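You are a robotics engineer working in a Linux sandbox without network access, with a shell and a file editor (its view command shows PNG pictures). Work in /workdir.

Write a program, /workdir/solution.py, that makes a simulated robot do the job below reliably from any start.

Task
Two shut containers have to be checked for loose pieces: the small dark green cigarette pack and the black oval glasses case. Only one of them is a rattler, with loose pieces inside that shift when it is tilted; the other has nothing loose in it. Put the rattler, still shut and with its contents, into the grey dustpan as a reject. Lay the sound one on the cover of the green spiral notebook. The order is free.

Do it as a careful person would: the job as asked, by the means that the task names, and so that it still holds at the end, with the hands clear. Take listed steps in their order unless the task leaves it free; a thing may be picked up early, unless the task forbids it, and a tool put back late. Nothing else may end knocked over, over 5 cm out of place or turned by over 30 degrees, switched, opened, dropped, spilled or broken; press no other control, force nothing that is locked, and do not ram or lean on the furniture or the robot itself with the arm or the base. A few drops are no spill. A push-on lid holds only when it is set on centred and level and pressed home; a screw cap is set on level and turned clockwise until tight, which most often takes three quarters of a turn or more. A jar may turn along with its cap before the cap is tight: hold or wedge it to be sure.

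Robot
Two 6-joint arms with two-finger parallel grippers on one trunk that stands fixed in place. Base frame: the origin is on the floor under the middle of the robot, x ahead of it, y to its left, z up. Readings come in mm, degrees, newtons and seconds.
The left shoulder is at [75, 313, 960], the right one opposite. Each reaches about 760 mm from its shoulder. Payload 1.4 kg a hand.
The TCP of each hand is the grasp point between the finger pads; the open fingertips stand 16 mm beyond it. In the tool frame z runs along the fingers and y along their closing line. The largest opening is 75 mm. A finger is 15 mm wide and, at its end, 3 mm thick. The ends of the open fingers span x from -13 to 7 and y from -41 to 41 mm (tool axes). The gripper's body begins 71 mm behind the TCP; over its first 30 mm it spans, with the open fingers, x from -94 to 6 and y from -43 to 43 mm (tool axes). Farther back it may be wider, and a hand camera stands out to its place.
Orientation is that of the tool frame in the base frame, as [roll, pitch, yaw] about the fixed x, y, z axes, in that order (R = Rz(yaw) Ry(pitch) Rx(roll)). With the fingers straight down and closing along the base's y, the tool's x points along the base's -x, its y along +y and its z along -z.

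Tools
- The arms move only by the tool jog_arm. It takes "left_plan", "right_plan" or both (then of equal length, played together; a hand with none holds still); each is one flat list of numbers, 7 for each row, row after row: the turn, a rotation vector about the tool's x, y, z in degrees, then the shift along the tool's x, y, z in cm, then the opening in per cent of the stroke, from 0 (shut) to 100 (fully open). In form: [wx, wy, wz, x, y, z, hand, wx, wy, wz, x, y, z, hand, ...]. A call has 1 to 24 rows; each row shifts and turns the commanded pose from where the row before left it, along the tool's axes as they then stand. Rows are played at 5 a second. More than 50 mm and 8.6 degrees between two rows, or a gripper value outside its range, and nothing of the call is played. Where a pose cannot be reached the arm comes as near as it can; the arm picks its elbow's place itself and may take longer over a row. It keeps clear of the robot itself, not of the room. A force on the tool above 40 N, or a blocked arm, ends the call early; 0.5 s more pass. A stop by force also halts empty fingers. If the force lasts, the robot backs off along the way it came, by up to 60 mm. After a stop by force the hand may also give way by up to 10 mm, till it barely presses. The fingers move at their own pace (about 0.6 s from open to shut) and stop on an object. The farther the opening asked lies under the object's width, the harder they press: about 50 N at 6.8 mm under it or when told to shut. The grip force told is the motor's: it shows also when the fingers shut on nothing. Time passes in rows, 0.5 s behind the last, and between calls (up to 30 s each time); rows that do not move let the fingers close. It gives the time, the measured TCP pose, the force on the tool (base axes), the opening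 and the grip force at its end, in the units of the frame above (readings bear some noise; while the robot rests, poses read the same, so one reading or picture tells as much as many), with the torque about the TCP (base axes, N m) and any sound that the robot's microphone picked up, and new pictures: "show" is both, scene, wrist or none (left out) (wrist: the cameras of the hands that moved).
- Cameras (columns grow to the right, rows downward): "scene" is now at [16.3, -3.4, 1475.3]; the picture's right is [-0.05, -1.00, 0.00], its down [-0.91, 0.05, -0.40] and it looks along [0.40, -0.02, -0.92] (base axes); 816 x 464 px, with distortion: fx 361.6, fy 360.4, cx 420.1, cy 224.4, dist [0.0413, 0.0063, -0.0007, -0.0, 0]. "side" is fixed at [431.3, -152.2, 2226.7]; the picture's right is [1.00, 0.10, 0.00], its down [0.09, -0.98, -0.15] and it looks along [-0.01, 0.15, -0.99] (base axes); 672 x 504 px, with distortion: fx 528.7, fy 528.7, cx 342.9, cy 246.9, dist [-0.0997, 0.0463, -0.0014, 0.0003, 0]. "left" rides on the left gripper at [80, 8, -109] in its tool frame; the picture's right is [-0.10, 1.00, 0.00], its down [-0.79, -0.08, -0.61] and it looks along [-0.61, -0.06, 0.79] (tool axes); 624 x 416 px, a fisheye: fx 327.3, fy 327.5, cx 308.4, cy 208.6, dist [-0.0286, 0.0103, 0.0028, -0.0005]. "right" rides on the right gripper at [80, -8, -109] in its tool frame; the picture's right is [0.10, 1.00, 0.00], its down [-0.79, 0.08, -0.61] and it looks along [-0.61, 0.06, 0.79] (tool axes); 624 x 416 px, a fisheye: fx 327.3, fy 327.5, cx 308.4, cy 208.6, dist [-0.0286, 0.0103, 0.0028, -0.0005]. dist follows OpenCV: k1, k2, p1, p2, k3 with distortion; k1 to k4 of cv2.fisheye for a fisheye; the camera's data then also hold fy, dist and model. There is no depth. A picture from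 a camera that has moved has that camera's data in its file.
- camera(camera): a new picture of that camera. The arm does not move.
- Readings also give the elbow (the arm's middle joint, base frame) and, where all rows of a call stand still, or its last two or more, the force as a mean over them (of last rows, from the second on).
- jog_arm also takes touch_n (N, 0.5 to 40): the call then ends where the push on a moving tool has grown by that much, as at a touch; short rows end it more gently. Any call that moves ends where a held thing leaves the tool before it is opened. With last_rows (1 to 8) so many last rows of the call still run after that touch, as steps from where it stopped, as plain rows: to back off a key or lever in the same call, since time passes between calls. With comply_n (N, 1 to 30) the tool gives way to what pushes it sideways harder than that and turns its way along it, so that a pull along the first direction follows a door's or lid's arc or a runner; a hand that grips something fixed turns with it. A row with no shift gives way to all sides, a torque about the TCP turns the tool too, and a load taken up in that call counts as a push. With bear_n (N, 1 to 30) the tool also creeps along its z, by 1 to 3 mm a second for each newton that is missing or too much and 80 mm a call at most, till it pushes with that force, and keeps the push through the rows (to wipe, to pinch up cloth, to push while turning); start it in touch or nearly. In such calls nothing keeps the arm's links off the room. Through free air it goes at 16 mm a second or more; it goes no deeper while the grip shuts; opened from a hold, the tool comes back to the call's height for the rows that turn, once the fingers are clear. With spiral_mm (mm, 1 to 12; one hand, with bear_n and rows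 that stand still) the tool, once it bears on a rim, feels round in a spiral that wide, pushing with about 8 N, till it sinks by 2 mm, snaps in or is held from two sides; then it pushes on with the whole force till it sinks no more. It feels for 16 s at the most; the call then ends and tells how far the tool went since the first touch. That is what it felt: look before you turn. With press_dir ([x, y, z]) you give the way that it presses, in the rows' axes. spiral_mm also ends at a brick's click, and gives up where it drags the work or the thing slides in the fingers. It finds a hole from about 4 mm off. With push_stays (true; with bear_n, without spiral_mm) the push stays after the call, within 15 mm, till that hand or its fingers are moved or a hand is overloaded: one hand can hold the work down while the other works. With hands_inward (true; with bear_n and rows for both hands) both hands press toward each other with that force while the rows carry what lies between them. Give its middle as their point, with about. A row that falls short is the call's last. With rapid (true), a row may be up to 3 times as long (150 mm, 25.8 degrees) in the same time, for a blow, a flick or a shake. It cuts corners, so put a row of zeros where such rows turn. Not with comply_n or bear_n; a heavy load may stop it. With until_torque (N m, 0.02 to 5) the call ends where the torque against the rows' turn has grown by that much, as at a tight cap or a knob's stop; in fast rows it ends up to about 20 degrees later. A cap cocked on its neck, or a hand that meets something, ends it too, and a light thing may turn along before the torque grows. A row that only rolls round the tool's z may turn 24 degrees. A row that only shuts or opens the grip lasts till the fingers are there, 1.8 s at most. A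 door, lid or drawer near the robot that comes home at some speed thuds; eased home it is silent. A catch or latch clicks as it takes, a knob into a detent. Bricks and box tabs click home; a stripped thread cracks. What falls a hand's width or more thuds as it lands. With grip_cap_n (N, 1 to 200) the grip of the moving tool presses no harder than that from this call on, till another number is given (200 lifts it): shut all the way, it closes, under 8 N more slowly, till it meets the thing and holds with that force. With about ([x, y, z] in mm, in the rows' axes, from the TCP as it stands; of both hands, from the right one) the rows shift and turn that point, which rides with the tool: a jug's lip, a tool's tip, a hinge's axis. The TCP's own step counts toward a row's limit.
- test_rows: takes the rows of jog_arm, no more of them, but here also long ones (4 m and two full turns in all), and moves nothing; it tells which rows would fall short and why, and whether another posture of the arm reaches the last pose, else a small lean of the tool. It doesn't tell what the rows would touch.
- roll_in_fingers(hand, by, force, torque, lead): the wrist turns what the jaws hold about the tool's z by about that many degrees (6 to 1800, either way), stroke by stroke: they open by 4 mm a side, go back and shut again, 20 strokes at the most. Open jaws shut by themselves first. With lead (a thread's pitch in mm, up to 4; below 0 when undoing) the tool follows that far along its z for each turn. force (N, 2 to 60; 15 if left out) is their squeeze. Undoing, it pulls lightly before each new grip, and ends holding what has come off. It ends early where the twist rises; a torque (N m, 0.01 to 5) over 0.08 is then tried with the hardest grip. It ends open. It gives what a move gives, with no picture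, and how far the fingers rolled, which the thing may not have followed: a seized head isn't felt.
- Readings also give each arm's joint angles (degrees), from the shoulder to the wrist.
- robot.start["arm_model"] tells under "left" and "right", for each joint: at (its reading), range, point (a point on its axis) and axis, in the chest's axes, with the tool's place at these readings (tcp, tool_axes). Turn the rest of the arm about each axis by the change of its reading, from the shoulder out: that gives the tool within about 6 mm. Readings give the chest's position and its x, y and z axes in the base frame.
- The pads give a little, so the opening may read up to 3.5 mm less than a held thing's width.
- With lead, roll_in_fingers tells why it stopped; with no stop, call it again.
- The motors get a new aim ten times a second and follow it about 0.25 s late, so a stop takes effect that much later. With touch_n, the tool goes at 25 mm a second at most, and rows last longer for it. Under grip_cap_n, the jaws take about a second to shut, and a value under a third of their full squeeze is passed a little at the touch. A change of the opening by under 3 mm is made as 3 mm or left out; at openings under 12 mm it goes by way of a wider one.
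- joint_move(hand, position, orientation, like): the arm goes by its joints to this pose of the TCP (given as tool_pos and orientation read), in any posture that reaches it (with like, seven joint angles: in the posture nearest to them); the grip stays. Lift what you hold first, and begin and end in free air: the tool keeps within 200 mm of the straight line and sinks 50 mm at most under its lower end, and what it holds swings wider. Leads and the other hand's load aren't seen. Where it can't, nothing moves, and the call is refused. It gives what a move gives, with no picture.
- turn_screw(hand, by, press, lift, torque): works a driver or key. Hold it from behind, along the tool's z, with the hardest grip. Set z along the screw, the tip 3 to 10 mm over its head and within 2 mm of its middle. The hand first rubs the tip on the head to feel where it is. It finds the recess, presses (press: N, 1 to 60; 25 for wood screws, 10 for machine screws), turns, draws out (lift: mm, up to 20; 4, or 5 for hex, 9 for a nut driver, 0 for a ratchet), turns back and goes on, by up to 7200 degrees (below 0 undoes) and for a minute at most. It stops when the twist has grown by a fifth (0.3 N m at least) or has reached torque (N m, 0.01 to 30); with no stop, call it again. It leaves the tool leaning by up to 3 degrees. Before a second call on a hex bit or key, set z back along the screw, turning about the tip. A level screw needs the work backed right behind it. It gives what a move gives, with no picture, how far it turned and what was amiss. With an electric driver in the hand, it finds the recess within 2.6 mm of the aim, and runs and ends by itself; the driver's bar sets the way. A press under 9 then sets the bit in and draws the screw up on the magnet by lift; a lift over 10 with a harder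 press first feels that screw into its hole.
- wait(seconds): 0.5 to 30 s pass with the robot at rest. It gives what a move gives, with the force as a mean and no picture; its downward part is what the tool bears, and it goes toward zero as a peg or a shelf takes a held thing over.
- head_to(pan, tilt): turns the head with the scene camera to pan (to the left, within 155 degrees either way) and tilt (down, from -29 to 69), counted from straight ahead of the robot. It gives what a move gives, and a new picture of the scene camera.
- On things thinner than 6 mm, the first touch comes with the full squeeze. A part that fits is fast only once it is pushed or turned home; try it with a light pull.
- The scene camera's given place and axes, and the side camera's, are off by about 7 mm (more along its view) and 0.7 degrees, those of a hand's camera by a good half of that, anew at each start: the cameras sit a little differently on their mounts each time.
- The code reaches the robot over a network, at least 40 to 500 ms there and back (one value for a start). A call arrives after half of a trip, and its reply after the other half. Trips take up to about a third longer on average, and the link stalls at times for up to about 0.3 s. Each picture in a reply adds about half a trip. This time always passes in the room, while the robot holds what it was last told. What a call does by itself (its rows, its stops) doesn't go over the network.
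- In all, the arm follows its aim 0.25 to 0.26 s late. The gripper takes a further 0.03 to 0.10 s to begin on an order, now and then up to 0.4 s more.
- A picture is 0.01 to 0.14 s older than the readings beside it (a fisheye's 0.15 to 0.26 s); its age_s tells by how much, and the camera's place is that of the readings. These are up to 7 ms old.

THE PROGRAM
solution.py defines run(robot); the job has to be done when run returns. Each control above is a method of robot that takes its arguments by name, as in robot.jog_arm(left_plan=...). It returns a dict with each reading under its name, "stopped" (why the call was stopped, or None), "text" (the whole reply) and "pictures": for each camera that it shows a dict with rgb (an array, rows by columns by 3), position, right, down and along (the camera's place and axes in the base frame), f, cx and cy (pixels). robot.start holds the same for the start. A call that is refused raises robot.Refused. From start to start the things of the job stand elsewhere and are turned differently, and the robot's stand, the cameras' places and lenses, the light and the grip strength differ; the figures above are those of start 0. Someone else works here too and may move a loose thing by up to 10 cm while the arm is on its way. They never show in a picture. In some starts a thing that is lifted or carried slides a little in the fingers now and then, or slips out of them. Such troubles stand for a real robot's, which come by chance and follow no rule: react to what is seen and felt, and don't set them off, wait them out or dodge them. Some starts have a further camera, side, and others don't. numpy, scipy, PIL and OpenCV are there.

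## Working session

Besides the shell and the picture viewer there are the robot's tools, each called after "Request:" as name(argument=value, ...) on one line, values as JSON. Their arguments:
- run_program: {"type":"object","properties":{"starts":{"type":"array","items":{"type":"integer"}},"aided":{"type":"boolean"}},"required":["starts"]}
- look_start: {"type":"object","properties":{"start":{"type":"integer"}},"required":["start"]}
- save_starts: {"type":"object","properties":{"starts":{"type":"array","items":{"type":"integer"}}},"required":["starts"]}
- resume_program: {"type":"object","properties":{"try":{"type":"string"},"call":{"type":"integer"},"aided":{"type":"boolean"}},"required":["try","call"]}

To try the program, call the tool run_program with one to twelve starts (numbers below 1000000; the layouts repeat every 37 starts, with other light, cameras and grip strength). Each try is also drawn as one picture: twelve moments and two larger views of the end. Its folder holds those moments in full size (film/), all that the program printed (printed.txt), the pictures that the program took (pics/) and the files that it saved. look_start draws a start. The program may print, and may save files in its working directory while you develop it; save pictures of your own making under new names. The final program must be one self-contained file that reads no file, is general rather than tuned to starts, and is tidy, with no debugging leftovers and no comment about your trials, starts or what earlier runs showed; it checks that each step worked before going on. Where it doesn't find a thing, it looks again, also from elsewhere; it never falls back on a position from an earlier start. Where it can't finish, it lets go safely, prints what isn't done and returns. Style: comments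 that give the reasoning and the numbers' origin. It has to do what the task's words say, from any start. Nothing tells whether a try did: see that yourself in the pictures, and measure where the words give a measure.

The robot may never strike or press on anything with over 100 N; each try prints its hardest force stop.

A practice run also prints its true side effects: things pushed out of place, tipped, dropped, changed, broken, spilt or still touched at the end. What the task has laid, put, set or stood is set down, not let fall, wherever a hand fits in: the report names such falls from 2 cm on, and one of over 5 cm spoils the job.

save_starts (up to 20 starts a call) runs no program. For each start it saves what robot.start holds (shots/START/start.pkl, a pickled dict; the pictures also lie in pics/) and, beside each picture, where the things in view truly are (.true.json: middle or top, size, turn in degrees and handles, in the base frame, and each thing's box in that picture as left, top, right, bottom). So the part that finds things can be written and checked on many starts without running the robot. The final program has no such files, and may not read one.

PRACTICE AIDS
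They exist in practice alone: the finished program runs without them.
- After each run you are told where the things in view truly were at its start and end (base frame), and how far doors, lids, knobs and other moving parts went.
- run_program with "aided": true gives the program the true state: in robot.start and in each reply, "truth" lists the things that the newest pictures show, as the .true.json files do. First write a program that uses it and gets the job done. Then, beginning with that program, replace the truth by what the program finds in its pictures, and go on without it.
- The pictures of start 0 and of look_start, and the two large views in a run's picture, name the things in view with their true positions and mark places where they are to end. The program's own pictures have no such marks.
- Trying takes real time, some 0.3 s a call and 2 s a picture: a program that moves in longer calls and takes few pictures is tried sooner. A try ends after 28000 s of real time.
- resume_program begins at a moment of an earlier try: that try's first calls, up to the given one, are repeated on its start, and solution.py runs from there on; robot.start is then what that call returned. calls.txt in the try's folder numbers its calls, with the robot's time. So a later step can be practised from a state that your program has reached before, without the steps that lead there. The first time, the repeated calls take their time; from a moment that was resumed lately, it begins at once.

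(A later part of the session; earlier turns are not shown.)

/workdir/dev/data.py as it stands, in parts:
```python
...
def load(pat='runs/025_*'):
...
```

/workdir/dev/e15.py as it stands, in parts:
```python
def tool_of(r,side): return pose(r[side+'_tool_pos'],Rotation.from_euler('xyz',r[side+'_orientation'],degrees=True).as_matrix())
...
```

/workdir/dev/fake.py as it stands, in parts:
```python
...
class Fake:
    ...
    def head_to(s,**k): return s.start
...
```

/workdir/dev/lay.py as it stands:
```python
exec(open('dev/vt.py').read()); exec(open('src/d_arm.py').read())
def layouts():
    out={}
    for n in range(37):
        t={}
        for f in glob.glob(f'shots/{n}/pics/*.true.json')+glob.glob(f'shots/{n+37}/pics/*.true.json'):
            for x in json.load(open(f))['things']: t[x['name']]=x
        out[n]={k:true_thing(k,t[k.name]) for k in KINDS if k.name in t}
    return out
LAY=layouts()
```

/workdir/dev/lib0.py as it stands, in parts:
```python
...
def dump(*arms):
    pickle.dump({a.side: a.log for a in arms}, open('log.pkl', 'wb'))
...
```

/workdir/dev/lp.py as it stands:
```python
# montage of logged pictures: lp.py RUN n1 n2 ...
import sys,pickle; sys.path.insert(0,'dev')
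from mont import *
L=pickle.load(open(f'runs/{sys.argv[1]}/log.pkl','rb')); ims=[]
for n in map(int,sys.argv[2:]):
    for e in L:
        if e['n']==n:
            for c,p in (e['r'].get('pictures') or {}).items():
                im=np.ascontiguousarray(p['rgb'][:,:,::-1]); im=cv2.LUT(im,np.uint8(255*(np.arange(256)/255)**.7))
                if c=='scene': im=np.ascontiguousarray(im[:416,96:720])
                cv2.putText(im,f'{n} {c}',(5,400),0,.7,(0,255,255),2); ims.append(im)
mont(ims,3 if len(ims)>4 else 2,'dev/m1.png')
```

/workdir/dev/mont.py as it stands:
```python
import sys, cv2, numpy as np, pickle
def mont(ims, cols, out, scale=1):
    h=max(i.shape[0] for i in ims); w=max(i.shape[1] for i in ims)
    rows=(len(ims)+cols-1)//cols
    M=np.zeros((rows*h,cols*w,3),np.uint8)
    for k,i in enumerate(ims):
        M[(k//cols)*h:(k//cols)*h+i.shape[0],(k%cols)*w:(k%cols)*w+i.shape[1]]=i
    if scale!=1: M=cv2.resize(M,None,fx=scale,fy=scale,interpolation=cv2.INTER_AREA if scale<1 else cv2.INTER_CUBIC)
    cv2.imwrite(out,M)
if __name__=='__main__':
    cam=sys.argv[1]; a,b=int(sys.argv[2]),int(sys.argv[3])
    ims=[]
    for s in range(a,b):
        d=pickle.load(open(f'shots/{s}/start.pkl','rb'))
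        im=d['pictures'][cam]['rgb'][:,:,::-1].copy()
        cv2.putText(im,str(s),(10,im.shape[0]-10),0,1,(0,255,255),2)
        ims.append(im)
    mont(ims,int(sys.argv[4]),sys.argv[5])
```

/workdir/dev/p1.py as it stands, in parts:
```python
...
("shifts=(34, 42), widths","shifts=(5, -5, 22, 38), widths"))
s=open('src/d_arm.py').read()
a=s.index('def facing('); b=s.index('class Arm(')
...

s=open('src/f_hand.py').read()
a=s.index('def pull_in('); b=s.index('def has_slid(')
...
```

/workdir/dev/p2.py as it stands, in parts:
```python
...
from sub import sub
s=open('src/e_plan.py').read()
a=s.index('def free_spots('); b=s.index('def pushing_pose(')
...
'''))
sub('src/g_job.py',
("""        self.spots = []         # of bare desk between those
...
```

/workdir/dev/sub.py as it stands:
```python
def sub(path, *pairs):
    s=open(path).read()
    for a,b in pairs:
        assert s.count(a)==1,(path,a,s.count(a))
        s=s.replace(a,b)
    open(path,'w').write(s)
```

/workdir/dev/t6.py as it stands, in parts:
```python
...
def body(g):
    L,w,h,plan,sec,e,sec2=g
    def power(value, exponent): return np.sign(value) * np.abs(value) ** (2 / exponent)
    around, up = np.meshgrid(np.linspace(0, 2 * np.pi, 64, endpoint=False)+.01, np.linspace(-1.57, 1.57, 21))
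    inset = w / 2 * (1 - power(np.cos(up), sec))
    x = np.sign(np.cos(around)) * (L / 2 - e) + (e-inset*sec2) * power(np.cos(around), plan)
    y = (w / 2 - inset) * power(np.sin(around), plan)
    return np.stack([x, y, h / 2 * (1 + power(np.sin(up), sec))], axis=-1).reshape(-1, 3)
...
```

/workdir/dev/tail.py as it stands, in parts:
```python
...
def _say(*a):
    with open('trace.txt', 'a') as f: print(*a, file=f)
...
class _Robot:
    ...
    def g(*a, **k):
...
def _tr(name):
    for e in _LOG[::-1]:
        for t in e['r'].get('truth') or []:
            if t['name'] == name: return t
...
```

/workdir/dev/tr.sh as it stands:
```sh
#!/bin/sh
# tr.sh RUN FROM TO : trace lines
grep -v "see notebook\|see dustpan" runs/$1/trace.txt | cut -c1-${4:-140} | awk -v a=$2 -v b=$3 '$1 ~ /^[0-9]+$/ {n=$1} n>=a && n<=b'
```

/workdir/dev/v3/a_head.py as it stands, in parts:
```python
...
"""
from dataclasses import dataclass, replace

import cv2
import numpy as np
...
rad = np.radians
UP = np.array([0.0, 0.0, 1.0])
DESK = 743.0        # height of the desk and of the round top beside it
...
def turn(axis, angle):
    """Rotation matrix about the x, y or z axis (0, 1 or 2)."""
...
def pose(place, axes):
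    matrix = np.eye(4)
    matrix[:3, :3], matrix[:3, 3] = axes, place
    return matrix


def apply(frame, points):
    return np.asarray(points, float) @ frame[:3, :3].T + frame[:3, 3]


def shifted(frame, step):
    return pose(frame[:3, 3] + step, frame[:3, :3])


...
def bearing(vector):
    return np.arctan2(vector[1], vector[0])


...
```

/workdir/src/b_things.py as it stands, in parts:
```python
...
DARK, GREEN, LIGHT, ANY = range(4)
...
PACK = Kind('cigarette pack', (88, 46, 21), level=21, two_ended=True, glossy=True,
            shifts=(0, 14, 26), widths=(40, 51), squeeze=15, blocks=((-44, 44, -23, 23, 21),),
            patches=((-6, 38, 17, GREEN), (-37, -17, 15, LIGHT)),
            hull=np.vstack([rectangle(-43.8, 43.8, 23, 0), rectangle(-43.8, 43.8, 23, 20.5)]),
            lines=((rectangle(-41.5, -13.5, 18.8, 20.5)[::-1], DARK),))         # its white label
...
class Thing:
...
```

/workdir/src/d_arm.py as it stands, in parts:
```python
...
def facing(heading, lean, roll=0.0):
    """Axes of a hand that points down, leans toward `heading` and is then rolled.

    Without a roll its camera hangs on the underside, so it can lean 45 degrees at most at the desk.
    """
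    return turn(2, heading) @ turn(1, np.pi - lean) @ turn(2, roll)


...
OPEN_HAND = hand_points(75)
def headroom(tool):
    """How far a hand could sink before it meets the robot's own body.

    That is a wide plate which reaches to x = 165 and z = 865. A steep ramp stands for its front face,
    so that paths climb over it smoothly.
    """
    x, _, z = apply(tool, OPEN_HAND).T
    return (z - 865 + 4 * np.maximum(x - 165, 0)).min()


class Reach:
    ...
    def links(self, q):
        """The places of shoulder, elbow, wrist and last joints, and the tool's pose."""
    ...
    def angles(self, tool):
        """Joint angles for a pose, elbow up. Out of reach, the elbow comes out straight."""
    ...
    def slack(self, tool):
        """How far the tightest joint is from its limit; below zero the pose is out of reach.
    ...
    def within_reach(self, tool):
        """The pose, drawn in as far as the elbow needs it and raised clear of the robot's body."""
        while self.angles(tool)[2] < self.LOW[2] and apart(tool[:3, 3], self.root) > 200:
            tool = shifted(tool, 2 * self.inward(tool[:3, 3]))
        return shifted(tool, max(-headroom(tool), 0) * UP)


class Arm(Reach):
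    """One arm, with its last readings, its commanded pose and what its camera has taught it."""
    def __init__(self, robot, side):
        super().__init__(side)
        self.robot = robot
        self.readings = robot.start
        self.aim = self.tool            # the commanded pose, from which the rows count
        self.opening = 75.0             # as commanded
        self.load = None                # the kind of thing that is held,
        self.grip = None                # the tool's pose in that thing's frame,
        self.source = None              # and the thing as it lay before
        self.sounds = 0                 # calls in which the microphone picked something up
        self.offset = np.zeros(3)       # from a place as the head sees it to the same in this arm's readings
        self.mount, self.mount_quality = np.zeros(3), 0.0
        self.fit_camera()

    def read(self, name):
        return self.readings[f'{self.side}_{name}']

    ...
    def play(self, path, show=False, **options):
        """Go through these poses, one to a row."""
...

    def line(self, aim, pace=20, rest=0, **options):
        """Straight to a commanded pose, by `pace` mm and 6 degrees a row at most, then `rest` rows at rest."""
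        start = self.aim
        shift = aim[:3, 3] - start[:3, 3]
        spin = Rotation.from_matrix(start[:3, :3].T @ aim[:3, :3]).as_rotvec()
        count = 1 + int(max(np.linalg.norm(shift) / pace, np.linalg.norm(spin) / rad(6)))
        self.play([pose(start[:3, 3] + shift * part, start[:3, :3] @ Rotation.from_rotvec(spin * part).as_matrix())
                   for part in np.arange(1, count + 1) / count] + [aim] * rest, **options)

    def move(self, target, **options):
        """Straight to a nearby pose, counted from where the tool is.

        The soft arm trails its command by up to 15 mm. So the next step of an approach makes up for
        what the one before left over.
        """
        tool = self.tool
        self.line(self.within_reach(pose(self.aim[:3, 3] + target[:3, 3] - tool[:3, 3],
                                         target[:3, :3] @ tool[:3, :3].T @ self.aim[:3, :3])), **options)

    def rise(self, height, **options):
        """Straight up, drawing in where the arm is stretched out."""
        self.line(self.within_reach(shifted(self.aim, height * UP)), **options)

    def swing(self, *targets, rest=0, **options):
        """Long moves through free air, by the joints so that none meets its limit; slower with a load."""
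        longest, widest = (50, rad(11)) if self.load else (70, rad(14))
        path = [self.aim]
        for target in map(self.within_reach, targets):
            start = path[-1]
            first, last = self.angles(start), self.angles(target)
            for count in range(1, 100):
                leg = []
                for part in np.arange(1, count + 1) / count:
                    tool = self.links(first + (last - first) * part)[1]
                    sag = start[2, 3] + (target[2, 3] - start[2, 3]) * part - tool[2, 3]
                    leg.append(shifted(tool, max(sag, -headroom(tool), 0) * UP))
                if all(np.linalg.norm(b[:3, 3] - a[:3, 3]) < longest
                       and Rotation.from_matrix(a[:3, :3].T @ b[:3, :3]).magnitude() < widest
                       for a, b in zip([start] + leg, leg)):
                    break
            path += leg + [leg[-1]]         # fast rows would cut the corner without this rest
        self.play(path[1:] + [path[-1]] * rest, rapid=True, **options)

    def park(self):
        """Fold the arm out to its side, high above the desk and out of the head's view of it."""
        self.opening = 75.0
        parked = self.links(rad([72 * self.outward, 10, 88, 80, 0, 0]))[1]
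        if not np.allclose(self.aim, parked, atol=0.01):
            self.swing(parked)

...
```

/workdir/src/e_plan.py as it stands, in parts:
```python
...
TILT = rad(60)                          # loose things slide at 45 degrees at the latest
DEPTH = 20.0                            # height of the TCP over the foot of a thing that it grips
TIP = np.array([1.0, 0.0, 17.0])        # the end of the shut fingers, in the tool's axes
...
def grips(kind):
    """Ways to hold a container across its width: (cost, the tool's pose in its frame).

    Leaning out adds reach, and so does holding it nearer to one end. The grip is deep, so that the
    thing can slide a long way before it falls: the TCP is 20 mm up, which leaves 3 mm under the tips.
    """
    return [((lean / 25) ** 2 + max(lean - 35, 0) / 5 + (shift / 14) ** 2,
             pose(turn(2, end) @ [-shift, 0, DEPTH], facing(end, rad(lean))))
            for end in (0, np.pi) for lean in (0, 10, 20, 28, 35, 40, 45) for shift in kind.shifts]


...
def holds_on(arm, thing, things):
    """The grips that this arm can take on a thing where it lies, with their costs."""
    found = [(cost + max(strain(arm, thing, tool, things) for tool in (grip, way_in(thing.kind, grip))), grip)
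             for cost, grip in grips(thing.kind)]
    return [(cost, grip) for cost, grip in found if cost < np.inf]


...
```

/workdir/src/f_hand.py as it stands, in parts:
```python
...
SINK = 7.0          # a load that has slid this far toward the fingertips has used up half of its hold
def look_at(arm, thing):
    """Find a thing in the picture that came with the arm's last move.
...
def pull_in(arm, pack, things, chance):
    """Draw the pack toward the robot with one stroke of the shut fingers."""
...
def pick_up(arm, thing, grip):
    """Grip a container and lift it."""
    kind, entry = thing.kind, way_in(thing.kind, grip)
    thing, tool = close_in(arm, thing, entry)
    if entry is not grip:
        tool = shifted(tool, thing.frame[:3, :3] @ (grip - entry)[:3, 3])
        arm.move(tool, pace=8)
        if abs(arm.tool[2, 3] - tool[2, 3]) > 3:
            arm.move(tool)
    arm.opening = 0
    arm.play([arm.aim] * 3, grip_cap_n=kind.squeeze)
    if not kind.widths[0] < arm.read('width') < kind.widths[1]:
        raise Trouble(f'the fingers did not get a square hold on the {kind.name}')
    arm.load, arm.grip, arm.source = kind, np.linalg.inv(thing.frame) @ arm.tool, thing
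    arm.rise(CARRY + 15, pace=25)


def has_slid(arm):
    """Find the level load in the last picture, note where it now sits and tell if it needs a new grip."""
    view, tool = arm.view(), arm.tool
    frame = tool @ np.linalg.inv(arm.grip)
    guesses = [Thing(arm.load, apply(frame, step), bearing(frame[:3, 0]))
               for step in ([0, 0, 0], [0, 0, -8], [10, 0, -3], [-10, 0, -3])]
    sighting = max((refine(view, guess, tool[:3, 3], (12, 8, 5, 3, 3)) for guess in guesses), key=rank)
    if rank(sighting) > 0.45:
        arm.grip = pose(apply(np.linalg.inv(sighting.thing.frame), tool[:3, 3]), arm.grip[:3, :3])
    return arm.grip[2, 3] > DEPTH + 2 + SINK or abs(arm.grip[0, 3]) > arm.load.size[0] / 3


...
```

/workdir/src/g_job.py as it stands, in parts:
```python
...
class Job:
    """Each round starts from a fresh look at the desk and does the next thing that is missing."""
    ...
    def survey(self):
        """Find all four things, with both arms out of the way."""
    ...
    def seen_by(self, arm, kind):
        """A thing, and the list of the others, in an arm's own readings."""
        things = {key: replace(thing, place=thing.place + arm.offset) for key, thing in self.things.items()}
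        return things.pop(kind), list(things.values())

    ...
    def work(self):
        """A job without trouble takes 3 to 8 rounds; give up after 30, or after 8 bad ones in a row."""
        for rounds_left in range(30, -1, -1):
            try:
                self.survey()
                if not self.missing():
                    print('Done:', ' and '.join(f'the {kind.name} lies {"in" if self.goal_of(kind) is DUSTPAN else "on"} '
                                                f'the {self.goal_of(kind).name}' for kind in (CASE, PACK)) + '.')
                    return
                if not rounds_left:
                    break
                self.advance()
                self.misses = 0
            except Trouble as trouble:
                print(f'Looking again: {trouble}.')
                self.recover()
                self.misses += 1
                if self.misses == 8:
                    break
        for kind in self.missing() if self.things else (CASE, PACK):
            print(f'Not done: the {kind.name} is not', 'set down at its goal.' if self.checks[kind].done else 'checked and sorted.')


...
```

```bash
cd /workdir
cat > dev/short.py <<'E'
import pickle,sys
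for run in sys.argv[1:]:
    for e in pickle.load(open(f'runs/{run}/log.pkl','rb')):
        for t in e['r'].get('text','').split('\n'):
            if 'out of reach' in t: print(run,e['n'],e['ph'],t.split('can: ')[1][:150],e['r'][e['side']+'_tool_pos'],e['r'][e['side']+'_joint angles'])
E
python dev/short.py 036_start0 036_start16 036_start5 036_start21 036_start34; dev/tr.sh 036_start0 1 22 125; dev/tr.sh 036_start0 50 80 125 | grep -v "see cig\|strap"
```

```text
036_start0 9 pick_up row 4 (row 4: the arm would meet the robot's body; short by 13.0 mm and 1.0 degrees) [307.7, 42.9, 836.7] [55.2, 11.4, 0.0, 132.9, 5.6, 119.6, 42.0]
036_start0 14 pick_up row 3 (row 3: the arm would meet the robot's body; short by 12.0 mm and 1.0 degrees) [304.2, 36.5, 833.6] [56.2, 13.4, 0.0, 130.1, 9.0, 119.9, 43.6]
036_start0 20 pick_up row 1 (row 1: the arm would meet the robot's body; short by 16.0 mm and 0.0 degrees) [312.2, 39.4, 833.2] [54.8, 13.5, 0.0, 130.7, 6.7, 119.3, 41.6]
036_start0 25 pick_up row 2 (row 2: the arm would meet the robot's body; short by 7.0 mm and 0.0 degrees) [293.7, 36.2, 836.7] [58.0, 12.0, 0.0, 131.0, 10.3, 120.9, 45.8]
036_start0 30 pick_up row 3 (row 3: the arm would meet the robot's body; short by 10.0 mm and 0.0 degrees) [306.4, 37.6, 835.2] [55.8, 12.9, 0.0, 130.8, 7.7, 119.7, 42.7]
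036_start16 92 pick_up row 2 (row 2: the arm would meet the robot's body; short by 7.0 mm and 0.0 degrees) [300.2, 141.6, 856.9] [71.0, 43.6, 0.0, 77.7, 40.6, 132.7, 67.0]
036_start16 96 pick_up row 1 (row 1: the arm would meet the robot's body; short by 3.0 mm and 0.0 degrees) [294.7, 137.9, 855.0] [71.4, 43.8, 0.0, 77.4, 42.5, 132.6, 67.8]
036_start16 100 pick_up row 1 (row 1: the arm would meet the robot's body; short by 3.0 mm and 0.0 degrees) [295.3, 140.0, 856.3] [71.5, 43.9, 0.0, 77.2, 42.2, 133.1, 67.4]
036_start16 104 pick_up row 2 (row 2: the arm would meet the robot's body; short by 13.0 mm and 1.0 degrees) [289.1, 137.5, 852.7] [72.0, 43.4, 0.0, 78.7, 41.9, 132.9, 68.6]
036_start16 108 pick_up row 2 (row 2: the arm would meet the robot's body; short by 5.0 mm and 0.0 degrees) [298.2, 139.3, 857.8] [71.2, 43.2, 0.0, 78.3, 40.9, 133.1, 67.5]
036_start16 112 pick_up row 1 (row 1: the arm would meet the robot's body; short by 8.0 mm and 1.0 degrees) [298.0, 138.8, 853.1] [70.9, 44.2, 0.0, 77.1, 41.8, 131.9, 66.1]
036_start16 116 pick_up row 2 (row 2: the arm would meet the robot's body; short by 17.0 mm and 1.0 degrees) [309.1, 138.6, 854.5] [69.9, 44.2, 0.0, 77.2, 40.2, 132.5, 65.6]
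1 l t2.1 n7 at[147 567 1006] err[0 -1 2] e88 F[-0 0 1] w75.0 g0   
2 r t4.8 n10 at[144 -567 1008] err[-3 0 4] e88 F[-0 2 -3] w75.0 g0   
   see pack [626 283 743] -54 q0.88 s1.00 [0.0 0.0] TRUE [619 269 753] -146.0 t0
   see case [374 134 743] 174 q0.98 s1.00 [0.0 0.0] TRUE [372 119 763] -6.0 t1
   plan left lean 40 shift 5 case [669 147 756] 173
== pick_up case [374 134 743] 174
4 l t11.5 n10 at[334 137 842] err[-2 -1 2] e144 F[3 -1 0] w75.0 g0 T[401 58 763] t11  
   see case [387 69 750] 174 q0.84 s0.94 [1.4 1.9] TRUE [401 58 763] -4.0 t11
   strap 0.57
!! pick_up the glasses case has been moved
== recover
5 l t12.8 n2 at[332 138 863] err[-4 0 -3] e142 F[-1 2 -3] w75.0 g0 T[404 52 763] t0  
== survey
6 l t15.5 n10 at[145 567 1002] err[-2 -1 -2] e89 F[-1 -3 -3] w75.0 g0 T[404 52 763] t0  
   see pack [626 283 743] -54 q0.87 s1.00 [0.0 0.0] TRUE [619 269 753] -146.0 t0
   see case [406 67 743] -4 q0.97 s1.00 [0.0 0.0] TRUE [404 52 763] -4.0 t0
   plan left lean 40 shift 5 case [665 117 756] -7
== pick_up case [406 67 743] -4
8 l t22.6 n11 at[280 78 848] err[-1 3 -2] e139 F[2 -3 1] w75.0 g0 T[404 52 763] t0  
   see case [400 29 748] 174 q0.80 s1.00 [1.2 0.7] TRUE [404 52 763] -4.0 t0
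   strap -0.48
9 l t24.4 n5 at[308 43 837] err[0 0 0] e133 F[-2 2 1] w75.0 g0 T[404 52 763] t0  
!! pick_up left arm: it did not get to where it was sent
== recover
10 l t25.5 n2 at[308 43 862] err[0 -0 -6] e130 F[-0 1 -2] w75.0 g0 T[404 52 763] t0  
== survey
11 l t28.6 n12 at[150 568 999] err[4 0 -5] e89 F[1 -1 -1] w75.0 g0 T[404 52 763] t0  
   see pack [626 283 743] -54 q0.88 s1.00 [0.0 0.0] TRUE [619 269 753] -146.0 t0
   see case [406 67 743] 176 q0.98 s1.00 [0.0 0.0] TRUE [404 52 763] -4.0 t0
   plan left lean 40 shift 5 case [663 109 761] 173
== pick_up case [400 29 748] 176
13 l t36.0 n12 at[278 34 852] err[4 -4 2] e130 F[1 -3 0] w75.0 g0 T[404 52 763] t0  
   see case [401 30 748] -6 q0.82 s1.00 [0.4 -0.3] TRUE [404 52 763] -4.0 t0
   strap 0.59
14 l t37.5 n4 at[304 36 834] err[0 0 0] e130 F[-2 2 1] w75.0 g0 T[404 52 763] t0  
!! pick_up left arm: it did not get to where it was sent
== recover
15 l t38.7 n2 at[305 37 862] err[1 1 -6] e127 F[-2 2 -3] w75.0 g0 T[404 52 763] t0  
== survey
16 l t41.7 n12 at[152 568 1000] err[5 0 -4] e88 F[0 -2 -2] w75.0 g0 T[404 52 763] t0  
   see pack [626 283 743] -54 q0.88 s1.00 [0.0 0.0] TRUE [619 269 753] -146.0 t0
   see case [406 67 743] 176 q0.98 s1.00 [0.0 0.0] TRUE [404 52 763] -4.0 t0
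   plan left lean 40 shift 5 case [663 110 761] 173
== pick_up case [401 30 748] 176
18 l t48.9 n12 at[278 35 854] err[3 -4 4] e130 F[-1 2 1] w75.0 g0 T[404 52 763] t0  
   see case [400 28 747] 174 q0.87 s1.00 [0.6 0.1] TRUE [404 52 763] -4.0 t0
   strap 0.58
19 l t50.6 n4 at[312 39 833] err[-2 3 4] e131 F[-2 2 0] w75.0 g0 T[404 52 763] t0  
   see case [401 33 749] 174 q0.76 s1.00 [0.5 0.4] TRUE [404 52 763] -4.0 t0
   strap 0.75
20 l t51.7 n4 at[312 39 833] err[0 0 0] e131 F[-2 3 1] w75.0 g0 T[404 52 763] t0  
!! pick_up left arm: it did not get to where it was sent
== recover
21 l t52.8 n2 at[313 38 861] err[1 -2 -7] e127 F[0 -0 -4] w75.0 g0 T[404 52 763] t0  
== survey
22 l t55.9 n12 at[149 566 991] err[2 -1 -13] e90 F[0 1 -2] w75.0 g0 T[404 52 763] t0  
   see pack [626 283 743] -54 q0.87 s1.00 [0.0 0.0] TRUE [619 269 753] -146.0 t0
   see case [406 67 743] -4 q0.97 s1.00 [0.0 0.0] TRUE [404 52 763] -4.0 t0
   plan left lean 40 shift 5 case [663 109 760] -7
== pick_up case [400 28 747] -4
50 l t116.5 n1 at[416 144 783] err[4 -4 3] e86 F[0 0 2] w63.6 g23 T[432 153 788] t19  
51 l t117.4 n1 at[412 146 772] err[1 -3 2] e86 F[-3 1 1] w63.6 g23 T[429 154 777] t20  
52 l t119.3 n1 at[417 142 766] err[0 0 0] e87 F[-1 2 -0] w52.4 g23 T[431 150 772] t35  stopped in row 1 (left hand): the held
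!! lower left arm: stopped in row 1 (left hand): the held thing left the tool; the commanded pose is now the measured one
== recover
53 l t121.1 n5 at[415 144 843] err[-2 2 -10] e80 F[-4 2 -4] w52.4 g23 T[429 151 848] t35  
54 l t122.5 n4 at[387 38 844] err[2 0 -3] e69 F[-8 6 -2] w51.6 g24 T[403 46 848] t37  
== lower case [402 38 742] -6
55 l t123.8 n3 at[387 37 795] err[4 -1 2] e74 F[4 -2 -0] w51.6 g24 T[403 46 798] t37  
56 l t124.7 n1 at[385 37 786] err[4 -3 3] e75 F[-1 1 1] w51.6 g24 T[401 47 790] t37  
57 l t125.6 n1 at[386 38 777] err[4 -3 3] e75 F[1 -1 1] w51.6 g24 T[401 47 782] t37  
58 l t126.4 n1 at[384 39 769] err[4 -3 4] e76 F[-0 1 0] w51.6 g23 T[400 48 773] t37  
59 l t127.4 n1 at[385 38 767] err[4 -3 10] e76 F[-3 2 4] w51.6 g24 T[401 48 772] t37  
60 l t128.2 n1 at[385 38 766] err[4 -4 19] e76 F[-1 0 7] w51.6 g24 T[401 48 771] t37  
61 l t129.1 n1 at[385 38 767] err[3 -3 7] e76 F[0 -1 4] w51.6 g24 T[401 48 771] t37  
  -> -1.49
62 l t130.4 n2 at[385 37 767] err[3 -3 7] e76 F[-1 1 2] w74.5 g0 T[401 43 769] t23  
63 l t132.3 n6 at[380 41 851] err[-2 1 -9] e68 F[1 0 -3] w74.5 g0 T[395 21 763] t15  
== survey
64 l t135.6 n13 at[148 571 1001] err[1 4 -3] e88 F[2 4 2] w74.5 g0 T[395 21 763] t15  
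   see pack [626 283 743] -54 q0.87 s1.00 [0.0 0.0] TRUE [619 269 753] -146.0 t0
   see case [398 35 743] 172 q0.99 s1.00 [0.0 0.0] TRUE [395 21 763] -9.0 t15
   plan left lean 40 shift 5 case [666 113 754] 173
== pick_up case [395 1 741] 172
66 l t142.7 n13 at[273 19 846] err[3 0 -4] e129 F[1 -3 0] w74.5 g0 T[395 21 763] t15  
   see case [391 -3 747] 170 q0.94 s1.00 [-0.2 0.4] TRUE [395 21 763] -9.0 t15
67 l t144.2 n3 at[306 8 851] err[0 3 -0] e124 F[-3 4 1] w74.5 g0 T[395 21 763] t15  
   see case [392 0 749] 170 q0.92 s1.00 [-0.1 0.4] TRUE [395 21 763] -9.0 t15
68 l t145.9 n4 at[330 5 808] err[-0 1 -1] e124 F[-3 2 1] w74.5 g0 T[395 21 763] t15  
   see case [391 3 750] 170 q0.89 s1.00 [-0.9 0.8] TRUE [395 21 763] -9.0 t15
69 l t146.9 n1 at[329 8 810] err[0 2 -6] e124 F[1 -2 -5] w74.5 g0 T[395 21 763] t15  
70 l t148.8 n6 at[345 5 779] err[-2 1 1] e124 F[-3 1 2] w74.5 g0 T[396 20 763] t15  
71 l t149.7 n1 at[347 5 772] err[-1 1 1] e123 F[-3 3 0] w74.5 g0 T[397 19 763] t15  
72 l t151.3 n5 at[386 -2 771] err[-1 0 2] e116 F[-4 4 2] w74.5 g0 T[401 14 763] t15  
73 l t152.8 n3 at[386 -3 771] err[-0 -0 2] e116 F[-2 -1 1] w70.5 g23 T[401 14 763] t15  
74 l t154.8 n4 at[383 0 851] err[-4 3 -13] e110 F[3 -2 -3] w69.5 g22 T[393 19 822] t39  
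75 l t156.8 n7 at[660 93 883] err[13 -3 22] e28 F[-12 3 -1] w69.1 g21 T[643 102 814] t40  
   held [4.1 6.0 21.0] False TRUE dz 88 t40
   goals moved False
77 l t159.2 n5 at[647 97 846] err[0 0 0] e29 F[-6 2 0] w20.1 g0 T[612 118 776] t15  stopped in row 1 (left hand): the held th
== recover
```

```bash
cd /workdir; dev/tr.sh 036_start0 33 49 125 | grep -v "see cig\|strap"; python dev/lp.py 036_start0 36 43 45 47 68 75; python - <<'E'
exec(open('dev/lay.py').read())
for run in ('036_start0','036_start16'):
    for e in pickle.load(open(f'runs/{run}/log.pkl','rb')):
        if 'out of reach' in e['r'].get('text',''):
            T=tool_of(e['r'],e['side']); P=apply(T,OPEN_HAND); h=P[:,2]-865+4*np.maximum(P[:,0]-165,0); i=h.argmin()
            print(run,e['n'],'%.0f'%h.min(),OPEN_HAND[i],P[i].round(),apply(T,[80,8,-109]).round())
E
```

```text
34 l t88.5 n13 at[340 30 882] err[-1 -4 2] e79 F[-6 5 -1] w75.0 g0 T[404 52 763] t0  
   see case [403 33 741] 174 q0.94 s1.00 [0.5 0.9] TRUE [404 52 763] -4.0 t0
35 l t90.4 n5 at[360 30 826] err[2 -6 5] e82 F[-0 -0 2] w75.0 g0 T[404 52 763] t0  
   see case [402 36 741] -6 q0.86 s1.00 [0.2 1.7] TRUE [404 52 763] -4.0 t0
36 l t91.8 n3 at[357 34 791] err[2 -8 5] e87 F[0 -1 2] w75.0 g0 T[404 52 763] t0  
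   see case [402 38 742] -6 q0.80 s0.78 [-0.1 0.2] TRUE [404 52 763] -4.0 t0
37 l t92.9 n1 at[354 41 788] err[-1 -4 1] e86 F[-4 3 1] w75.0 g0 T[404 52 763] t0  
38 l t93.9 n1 at[360 36 793] err[1 -5 2] e85 F[-1 0 -1] w75.0 g0 T[404 52 763] t0  
39 l t95.3 n4 at[360 37 767] err[3 -5 4] e86 F[0 -2 2] w75.0 g0 T[404 52 763] t0  
40 l t97.0 n5 at[390 36 762] err[-4 -2 4] e74 F[-7 4 1] w75.0 g0 T[407 50 763] t1  
41 l t98.5 n3 at[391 36 763] err[-2 -3 5] e74 F[-1 1 3] w68.5 g24 T[408 49 763] t1  
42 l t100.5 n4 at[394 38 843] err[1 0 -10] e65 F[6 -5 -2] w68.5 g23 T[410 51 839] t11  
43 l t103.0 n6 at[424 113 842] err[1 -1 -7] e81 F[6 -2 -1] w67.0 g22 T[434 132 840] t10  
   held [-15.5 -3.8 23.3] False TRUE dz 21 t10
44 l t107.4 n18 at[422 113 849] err[-0 -1 0] e83 F[-5 2 -0] w65.5 g24 T[433 133 849] t14  
   held [-15.7 -2.9 22.0] False TRUE dz 19 t14
45 l t111.8 n18 at[423 112 848] err[0 -1 -0] e82 F[-5 2 -1] w63.6 g22 T[435 132 851] t17  
   check [-0.007] 0 True
46 l t113.8 n6 at[419 140 844] err[2 -3 0] e79 F[2 -2 -0] w63.6 g22 T[435 150 848] t20  
   held [-17.1 -1.2 25.4] False TRUE dz 15 t20
   goals moved False
48 l t115.4 n3 at[415 143 793] err[3 -4 5] e86 F[-4 1 2] w63.6 g23 T[431 152 798] t20  
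   goals moved False
== lower case [432 146 741] 0
036_start0 9 -14 [  98.  -22. -102.] [165.  35. 849.] [177.  64. 866.]
036_start0 14 -16 [  98.  -22. -102.] [162.  27. 849.] [174.  56. 866.]
036_start0 20 2 [  98.  -22. -102.] [170.  31. 847.] [182.  60. 864.]
036_start0 25 -13 [  98.   22. -102.] [155.  70. 852.] [163.  55. 869.]
036_start0 30 -15 [  98.  -22. -102.] [164.  29. 850.] [176.  58. 867.]
036_start16 92 -8 [  98.  -22. -102.] [158. 125. 857.] [167. 154. 876.]
036_start16 96 -7 [  98.  -22. -102.] [152. 122. 858.] [162. 151. 876.]
036_start16 100 -8 [  98.  -22. -102.] [153. 123. 857.] [162. 153. 875.]
036_start16 104 -10 [  98.  -22. -102.] [147. 122. 855.] [156. 151. 873.]
036_start16 108 -7 [  98.  -22. -102.] [156. 124. 858.] [165. 153. 876.]
036_start16 112 -8 [  98.  -22. -102.] [156. 121. 857.] [165. 151. 875.]
036_start16 116 -2 [  98.  -22. -102.] [167. 123. 855.] [176. 152. 874.]
```

View /workdir/dev/m1.png

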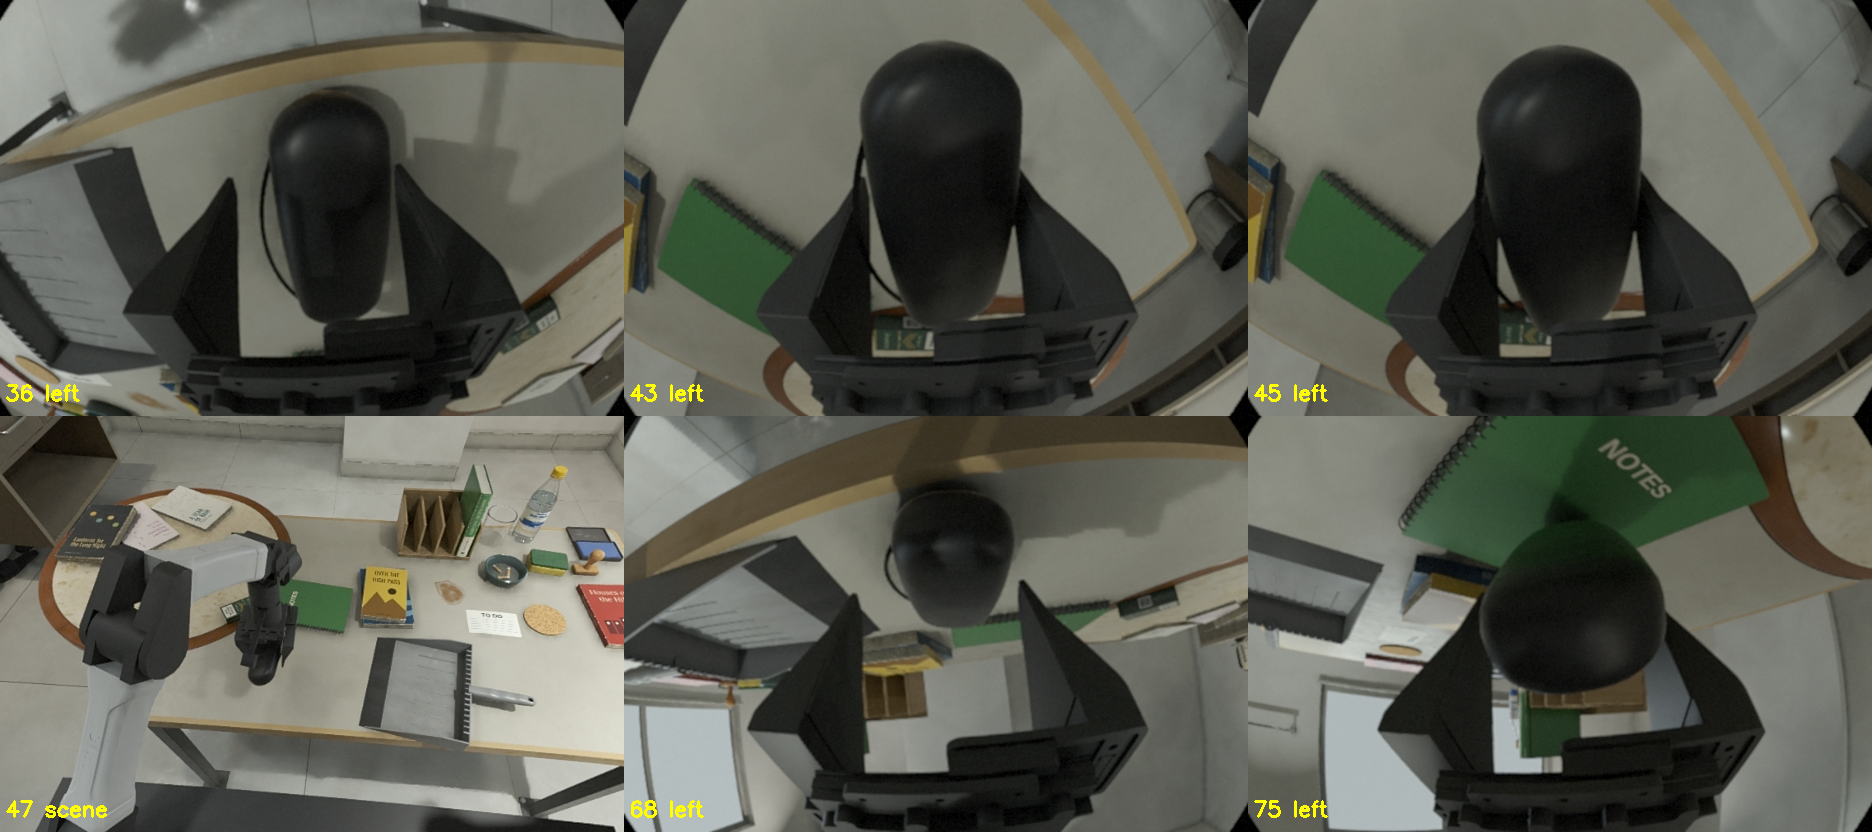

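```bash
cd /workdir; cat > dev/holds.py <<'E'
# per hold of the case: width and true tilt over time
import pickle,sys,numpy as np
name=sys.argv[1]
for run in sys.argv[2:]:
    out=[]; t0=None; prev=None
    for e in pickle.load(open(f'runs/{run}/log.pkl','rb')):
        if 'side' not in e: continue
        r=e['r']; s=e['side']; t=[x for x in r.get('truth') or [] if name in x['name'] and 'lid' not in x['name']]
        if e.get('load') and name in e['load']:
            if t0 is None:
                t0=r['time_s']; g=e['grip']; out.append('\n%s #%d l%.0f x%.0f z%.0f w%.1f:'%(run,e['n'],np.degrees(np.arccos(-g[2,2])),g[0,3],g[2,3],prev[s+'_width']))
            if e['ph']!='lower': out.append('%.0fs %.1f/%s'%(r['time_s']-t0,r[s+'_width'],t[0]['tilt'] if t else '-'))
        elif t0 is not None: out.append('end %s %s'%(t[0]['tilt'] if t else '-','LOST' if e['k'][s+'_plan'][6]==0 else '')); t0=None
        prev=r
    print(' '.join(out),end='')
E
python dev/holds.py case 036_start5 036_start16 036_start21 036_start34 033_start{0,5,16,18,25} 032_start{1,12} 031_start{5,16,19,34}; echo; python dev/holds.py pack 036_start{5,16,21,34}
```

```text
036_start5 #15 l2 x32 z22 w67.0: 0s 67.0/4 3s 66.8/9 7s 66.8/9 11s 65.4/16 15s 64.4/19 19s 64.4/19 21s 64.4/15 23s 64.4/15 end 1 
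036_start16 #17 l27 x1 z22 w69.5: 0s 69.5/3 2s 69.5/2 7s 69.5/3 12s 69.5/5 17s 69.5/5 22s 69.2/5 24s 69.2/6 25s 69.2/6 end 1  
036_start16 #43 l28 x4 z21 w69.2: 0s 69.2/3 2s 69.2/4 7s 69.0/2 12s 69.0/6 14s 69.0/6 15s 69.0/7 end 2 
036_start21 #38 l28 x-4 z21 w71.3: 0s 71.3/2 2s 71.3/1 7s 71.3/2 12s 71.3/2 17s 71.3/2 22s 71.3/2 23s 71.3/1 25s 71.3/1 end 1 
036_start34 #57 l19 x13 z20 w68.9: 0s 68.9/2 2s 68.9/3 6s 67.7/1 10s 67.5/6 13s 67.7/15 15s 67.7/14 end 13 
033_start5 #14 l7 x36 z22 w67.1: 0s 67.0/2 3s 66.6/9 7s 66.0/11 11s 66.0/11 end 83 LOST
033_start16 #11 l19 x35 z22 w67.0: 0s 66.8/2 2s 67.0/5 7s 67.0/5 11s 67.0/5 14s 67.0/5 15s 67.0/4 end 1 
033_start18 #17 l33 x-34 z21 w67.8: 0s 67.8/2 2s 67.8/4 9s 67.8/4 12s 67.8/3 13s 67.8/3 end 0  
033_start18 #40 l34 x-30 z22 w68.0: 0s 68.0/3 1s 68.0/2 7s 68.0/1 12s 68.0/1 17s 68.0/2 22s 68.0/1 24s 68.0/2 27s 68.0/3 30s 68.0/2 32s 68.0/1 end 0 
033_start25 #41 l0 x-34 z19 w67.9: 0s 67.9/0 2s 67.9/1 7s 67.9/1 11s 67.9/1 14s 67.9/1 16s 67.9/1 end 1 
032_start1 #10 l27 x39 z22 w66.6: 0s 66.2/2 3s 66.2/5 6s 65.0/62 8s 64.4/7 11s 64.4/58 13s 64.4/9 16s 63.3/7 end 1  
032_start1 #32 l32 x27 z22 w68.2: 0s 46.1/15 end 15 LOST 
032_start1 #43 l29 x28 z22 w68.0: 0s 68.0/2 1s 68.0/0 4s 67.8/56 7s 67.8/3 9s 67.8/59 12s 67.8/4 13s 67.8/4 end 1  
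032_start1 #72 l31 x49 z23 w63.4: 0s 63.3/1 1s 63.3/1 5s 61.9/54 8s 61.9/2 10s 61.9/60 13s 61.0/3 14s 61.0/3 end 0  
032_start1 #94 l32 x35 z22 w66.6: 0s 65.2/4 1s 65.2/4 4s 65.2/56 7s 65.2/3 10s 64.7/58 12s 64.7/3 13s 64.7/3 end 0 
032_start12 #9 l29 x39 z19 w66.3: 0s 65.9/2 2s 65.9/1 5s 65.9/58 7s 65.9/2 10s 65.9/60 12s 65.9/1 14s 65.9/4 end 0  
032_start12 #37 l31 x2 z20 w68.6: 0s 68.6/2 1s 68.6/0 4s 68.6/57 7s 68.6/2 9s 68.6/60 12s 68.6/0 13s 68.6/0 end 0  
032_start12 #59 l30 x49 z20 w63.2: 0s 63.2/2 2s 63.2/1 5s 63.6/55 8s 63.6/2 10s 63.2/60 12s 63.2/2 14s 63.2/2 end 1  
032_start12 #81 l31 x39 z20 w64.7: 0s 64.7/2 2s 64.7/2 5s 64.7/56 7s 64.4/3 10s 64.4/59 12s 64.4/2 14s 64.4/3 end 0 
031_start5 #10 l17 x-2 z25 w59.7: 0s 60.5/15 2s 59.7/8 6s 59.7/8 11s 59.7/9 15s 59.1/5 17s 59.1/8 18s 59.1/7 end 15  
031_start5 #40 l18 x-2 z23 w59.9: 0s 59.4/11 1s 59.4/10 6s 58.9/7 8s 58.9/8 10s 58.9/7 end 11 
031_start16 #10 l27 x0 z21 w59.8: 0s 59.2/6 2s 59.2/6 7s 59.0/6 9s 59.0/8 11s 59.0/8 end 11  
031_start16 #42 l34 x-2 z23 w60.0: 0s 60.0/13 1s 60.0/13 8s 60.0/13 13s 59.0/10 14s 59.0/10 16s 59.0/9 end 8 
031_start19 #25 l21 x-2 z20 w60.7: 0s 60.7/16 2s 60.7/15 7s 59.4/8 11s 59.4/8 14s 59.3/7 16s 59.3/8 end 15 
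031_start34 #58 l21 x-0 z22 w59.7: 0s 59.8/7 end 8 LOST 
031_start34 #71 l24 x-0 z21 w60.5: 0s 60.5/12 1s 60.5/15 6s 59.2/10 10s 59.2/9 15s 59.0/11 20s 59.0/10 22s 59.0/12 24s 59.0/13 end 15 

036_start5 #39 l24 x3 z20 w45.8: 0s 45.8/2 2s 45.4/2 8s 45.4/2 12s 45.2/4 17s 45.2/4 22s 45.1/3 24s 45.1/3 26s 45.1/3 end 0  
036_start5 #63 l9 x-0 z17 w45.9: 0s 45.9/1 2s 45.9/1 7s 45.8/1 11s 45.8/1 15s 45.5/1 19s 45.5/1 21s 45.4/4 22s 45.4/3 end 0 
036_start16 #65 l27 x-2 z21 w45.5: 0s 45.5/2 2s 45.5/1 8s 45.5/1 13s 45.5/1 15s 45.2/1 16s 45.2/6 end 0 
036_start21 #63 l18 x2 z18 w45.5: 0s 45.5/0 2s 45.5/1 7s 45.5/1 11s 45.5/1 14s 45.5/2 15s 45.5/2 end 0  
036_start21 #85 l9 x-2 z16 w45.8: 0s 45.8/2 2s 45.6/1 3s 45.6/1 end 0 
036_start34 #81 l20 x-1 z17 w45.4: 0s 45.4/2 2s 45.2/2 7s 45.2/2 11s 45.2/4 13s 45.2/3 15s 45.2/2 end 0  
036_start34 #103 l9 x-0 z18 w45.6: 0s 45.4/2 3s 45.4/2 4s 45.4/3 end 0 
```

```bash
cd /workdir; cat > dev/p3.py <<'E'
import sys; sys.path.insert(0,'dev')
from sub import sub
s=open('src/d_arm.py').read()
a=s.index('    def line('); b=s.index('    def move(')
s=s[:a]+'''    def line(self, aim, pace=20, rest=0, **options):
        """Straight to a commanded pose, by `pace` mm and 6 degrees a row at most, then `rest` rows at rest."""
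        start = self.aim
        shift = aim[:3, 3] - start[:3, 3]
        spin = Rotation.from_matrix(start[:3, :3].T @ aim[:3, :3]).as_rotvec()
        path = in_steps(lambda part: pose(start[:3, 3] + shift * part, start[:3, :3] @ Rotation.from_rotvec(
            spin * part).as_matrix()), pace, rad(6))
        self.play(path + [path[-1]] * rest, **options)

'''+s[b:]
a=s.index('        longest, widest = (50'); b=s.index('    def park(')
s=s[:a]+'''        def between(start, target, part):
            first, last = self.angles(start), self.angles(target)
            tool = self.links(first + (last - first) * part)[1]
            return shifted(tool, max(start[2, 3] + (target[2, 3] - start[2, 3]) * part - tool[2, 3], 0) * UP)

        path = [self.aim]
        for target in map(self.within_reach, targets):
            path += in_steps(partial(between, path[-1], target), *((50, rad(11)) if self.load else (70, rad(14))))
            path.append(path[-1])           # fast rows would cut the corner without this rest
        self.play(path[1:] + [path[-1]] * rest, rapid=True, **options)

'''+s[b:]
open('src/d_arm.py','w').write(s)
sub('src/a_head.py',("from dataclasses import dataclass, replace\n","from dataclasses import dataclass, replace\nfrom functools import partial\n"))
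sub('src/d_arm.py',("x = 165 and z = 865.","x = 165 and, with the margin that the robot keeps, z = 875.\n   "),
("""    return (z - 865 + 4 * np.maximum(x - 165, 0)).min()
""","""    return (z - 875 + 4 * np.maximum(x - 165, 0)).min()


def raised(tool):
    return shifted(tool, max(-headroom(tool), 0) * UP)


def in_steps(between, longest, widest):
    \"\"\"The fewest poses along a path from between(0) to between(1) with steps that short, clear of the body.\"\"\"
    for count in range(1, 100):
        path = [raised(between(part)) for part in np.linspace(0, 1, count + 1)]
        if all(np.linalg.norm(b[:3, 3] - a[:3, 3]) < longest
               and Rotation.from_matrix(a[:3, :3].T @ b[:3, :3]).magnitude() < widest for a, b in zip(path, path[1:])):
            break
    return path[1:]
"""),
("""    A steep ramp stands for its front face,
    so that paths climb over it smoothly.""","""    A steep ramp stands for its front face, so that paths climb over it smoothly."""),
("return shifted(tool, max(-headroom(tool), 0) * UP)\n\n\nclass Arm","return raised(tool)\n\n\nclass Arm"),
("""        self.source = None              # and the thing as it lay before
""","""        self.width = None               # the opening when it was gripped,
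        self.source = None              # and the thing as it lay before
"""))
sub('src/e_plan.py',("DEPTH = 20.0 ","DEPTH = 18.5 "),
("""    Leaning out adds reach, and so does holding it nearer to one end. The grip is deep, so that the
    thing can slide a long way before it falls: the TCP is 20 mm up, which leaves 3 mm under the tips.
""","""    A lean of about 20 degrees lays more of the pads along the thing, which steadies it. Leaning farther
    adds reach, and so does holding it nearer to one end. The grip is deep, so that the thing can slide
    a long way before it falls: it leaves 2 mm under the tips.
"""),
("((lean / 25) ** 2 + max","(((lean - 20) / 18) ** 2 + max"))
sub('src/f_hand.py',("""    arm.load, arm.grip, arm.source = kind, np.linalg.inv(thing.frame) @ arm.tool, thing
""","""    arm.load, arm.grip, arm.width, arm.source = kind, np.linalg.inv(thing.frame) @ arm.tool, arm.read('width'), thing
"""),
("""    return arm.grip[2, 3] > DEPTH + 2 + SINK or abs(arm.grip[0, 3]) > arm.load.size[0] / 3
""","""    rolled = arm.read('width') < arm.width - 3      # the case's oval section narrows as it rolls or sinks
    return rolled or arm.grip[2, 3] > DEPTH + 3 + SINK or abs(arm.grip[0, 3]) > arm.load.size[0] / 2 - 12
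"""))
sub('src/g_job.py',("after 8 bad ones","after 10 bad ones"),("self.misses == 8","self.misses == 10"))
E
python dev/p3.py; cat > dev/e20.py <<'E'


def run(robot):
    robot=_Robot(robot); rng=np.random.default_rng(int(robot.start['left_tool_pos'][0]*10))
    try:
        J=Job(robot); arm=J.arms[0]; J.survey()
        t,oth=J.seen_by(arm,PACK)
        while not holds_on(arm,t,oth): pull_in(arm,t,oth,J.chance); J.survey(); t,oth=J.seen_by(arm,PACK)
        for k,(pitch,roll) in enumerate(((60,0),(0,85),(-60,20),(60,-25))):
            pick_up(arm,t,min(holds_on(arm,t,oth),key=lambda x:x[0])[1])
            if k==0:
                T=pose([330,150,1130],facing(rad(-60),rad(100),rad(100))); _say('slack',arm.slack(T))
                if arm.slack(T)>0: arm.swing(pose([400,250,1000],facing(0,rad(30))),T); robot.head_to(pan=25,tilt=45); arm.swing(pose([400,250,1000],facing(0,rad(30))))
            spot=np.array([500,430,0.])
            for h in range(0,360,15):
                ax=turn(2,rad(h))@turn(0,rad(roll))@arm.grip[:3,:3]@turn(1,rad(pitch))
                T=pose([*spot[:2],DESK+75-(apply(np.eye(4),OPEN_HAND)@ax[2]).min()],ax)
                if arm.slack(T)>0: break
            else: _say('no pose'); T=pose([*spot[:2],DESK+150],facing(0,rad(20)))
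            arm.swing(pose([*spot[:2],DESK+160],facing(0,rad(20))),T); arm.load=None; arm.opening=75; arm.play([arm.aim]*4); arm.rise(40)
            arm.park(); robot.head_to(pan=5,tilt=55); tr=_tr(PACK.name); _say('DROP',pitch,roll,tr); p=np.array(tr['centre']); p[2]=DESK
            if tr['centre'][2]<740: break
            ax=facing(bearing(p-arm.root),rad(20)); arm.swing(pose(p+arm.offset+30*UP-80*ax[:,2],ax),rest=1,show=True)
            if 30<tr['tilt']<150: break
            t=look_at(arm,Thing(replace(PACK,lines=(),patches=((-30,30,17,GREEN),)),p+arm.offset,rad(tr['yaw']+90)))[0]; t=replace(t,kind=PACK)
    except Trouble as e: _say('TROUBLE',e)
    finally: _pickle.dump(_LOG, open('log.pkl', 'wb'))
E
python dev/t22.py 0 5 16 20 4; dev/build.sh dev/tail.py dev/e20.py
```

```text
0 Gl l40 s5 0.0/0.6 m-3|Cl l35 s0 0.0/0.4 m40 2s
5 Gl l20 s5 0.4/0.0 m30|Cl l28 s0 0.0/0.0 [375. -75.]|Cr l20 s0 0.0/0.0 m49 2s
16 Gl l28 s5 1.2/0.1 m30|Cl l28 s0 0.0/0.0 [435. 165.]|Cr l45 s26 0.1/7.4 m20 7s
20 645|578|Gl l10 s22 1.9/1.0 m30|Cl l35 s14 0.0/0.4 m33 1s
4 519|Gl l20 s5 1.8/0.0 m30|Cl l20 s0 1.1/0.0 [375. -60.]|Cr l20 s0 0.0/0.0 m49 2s
```

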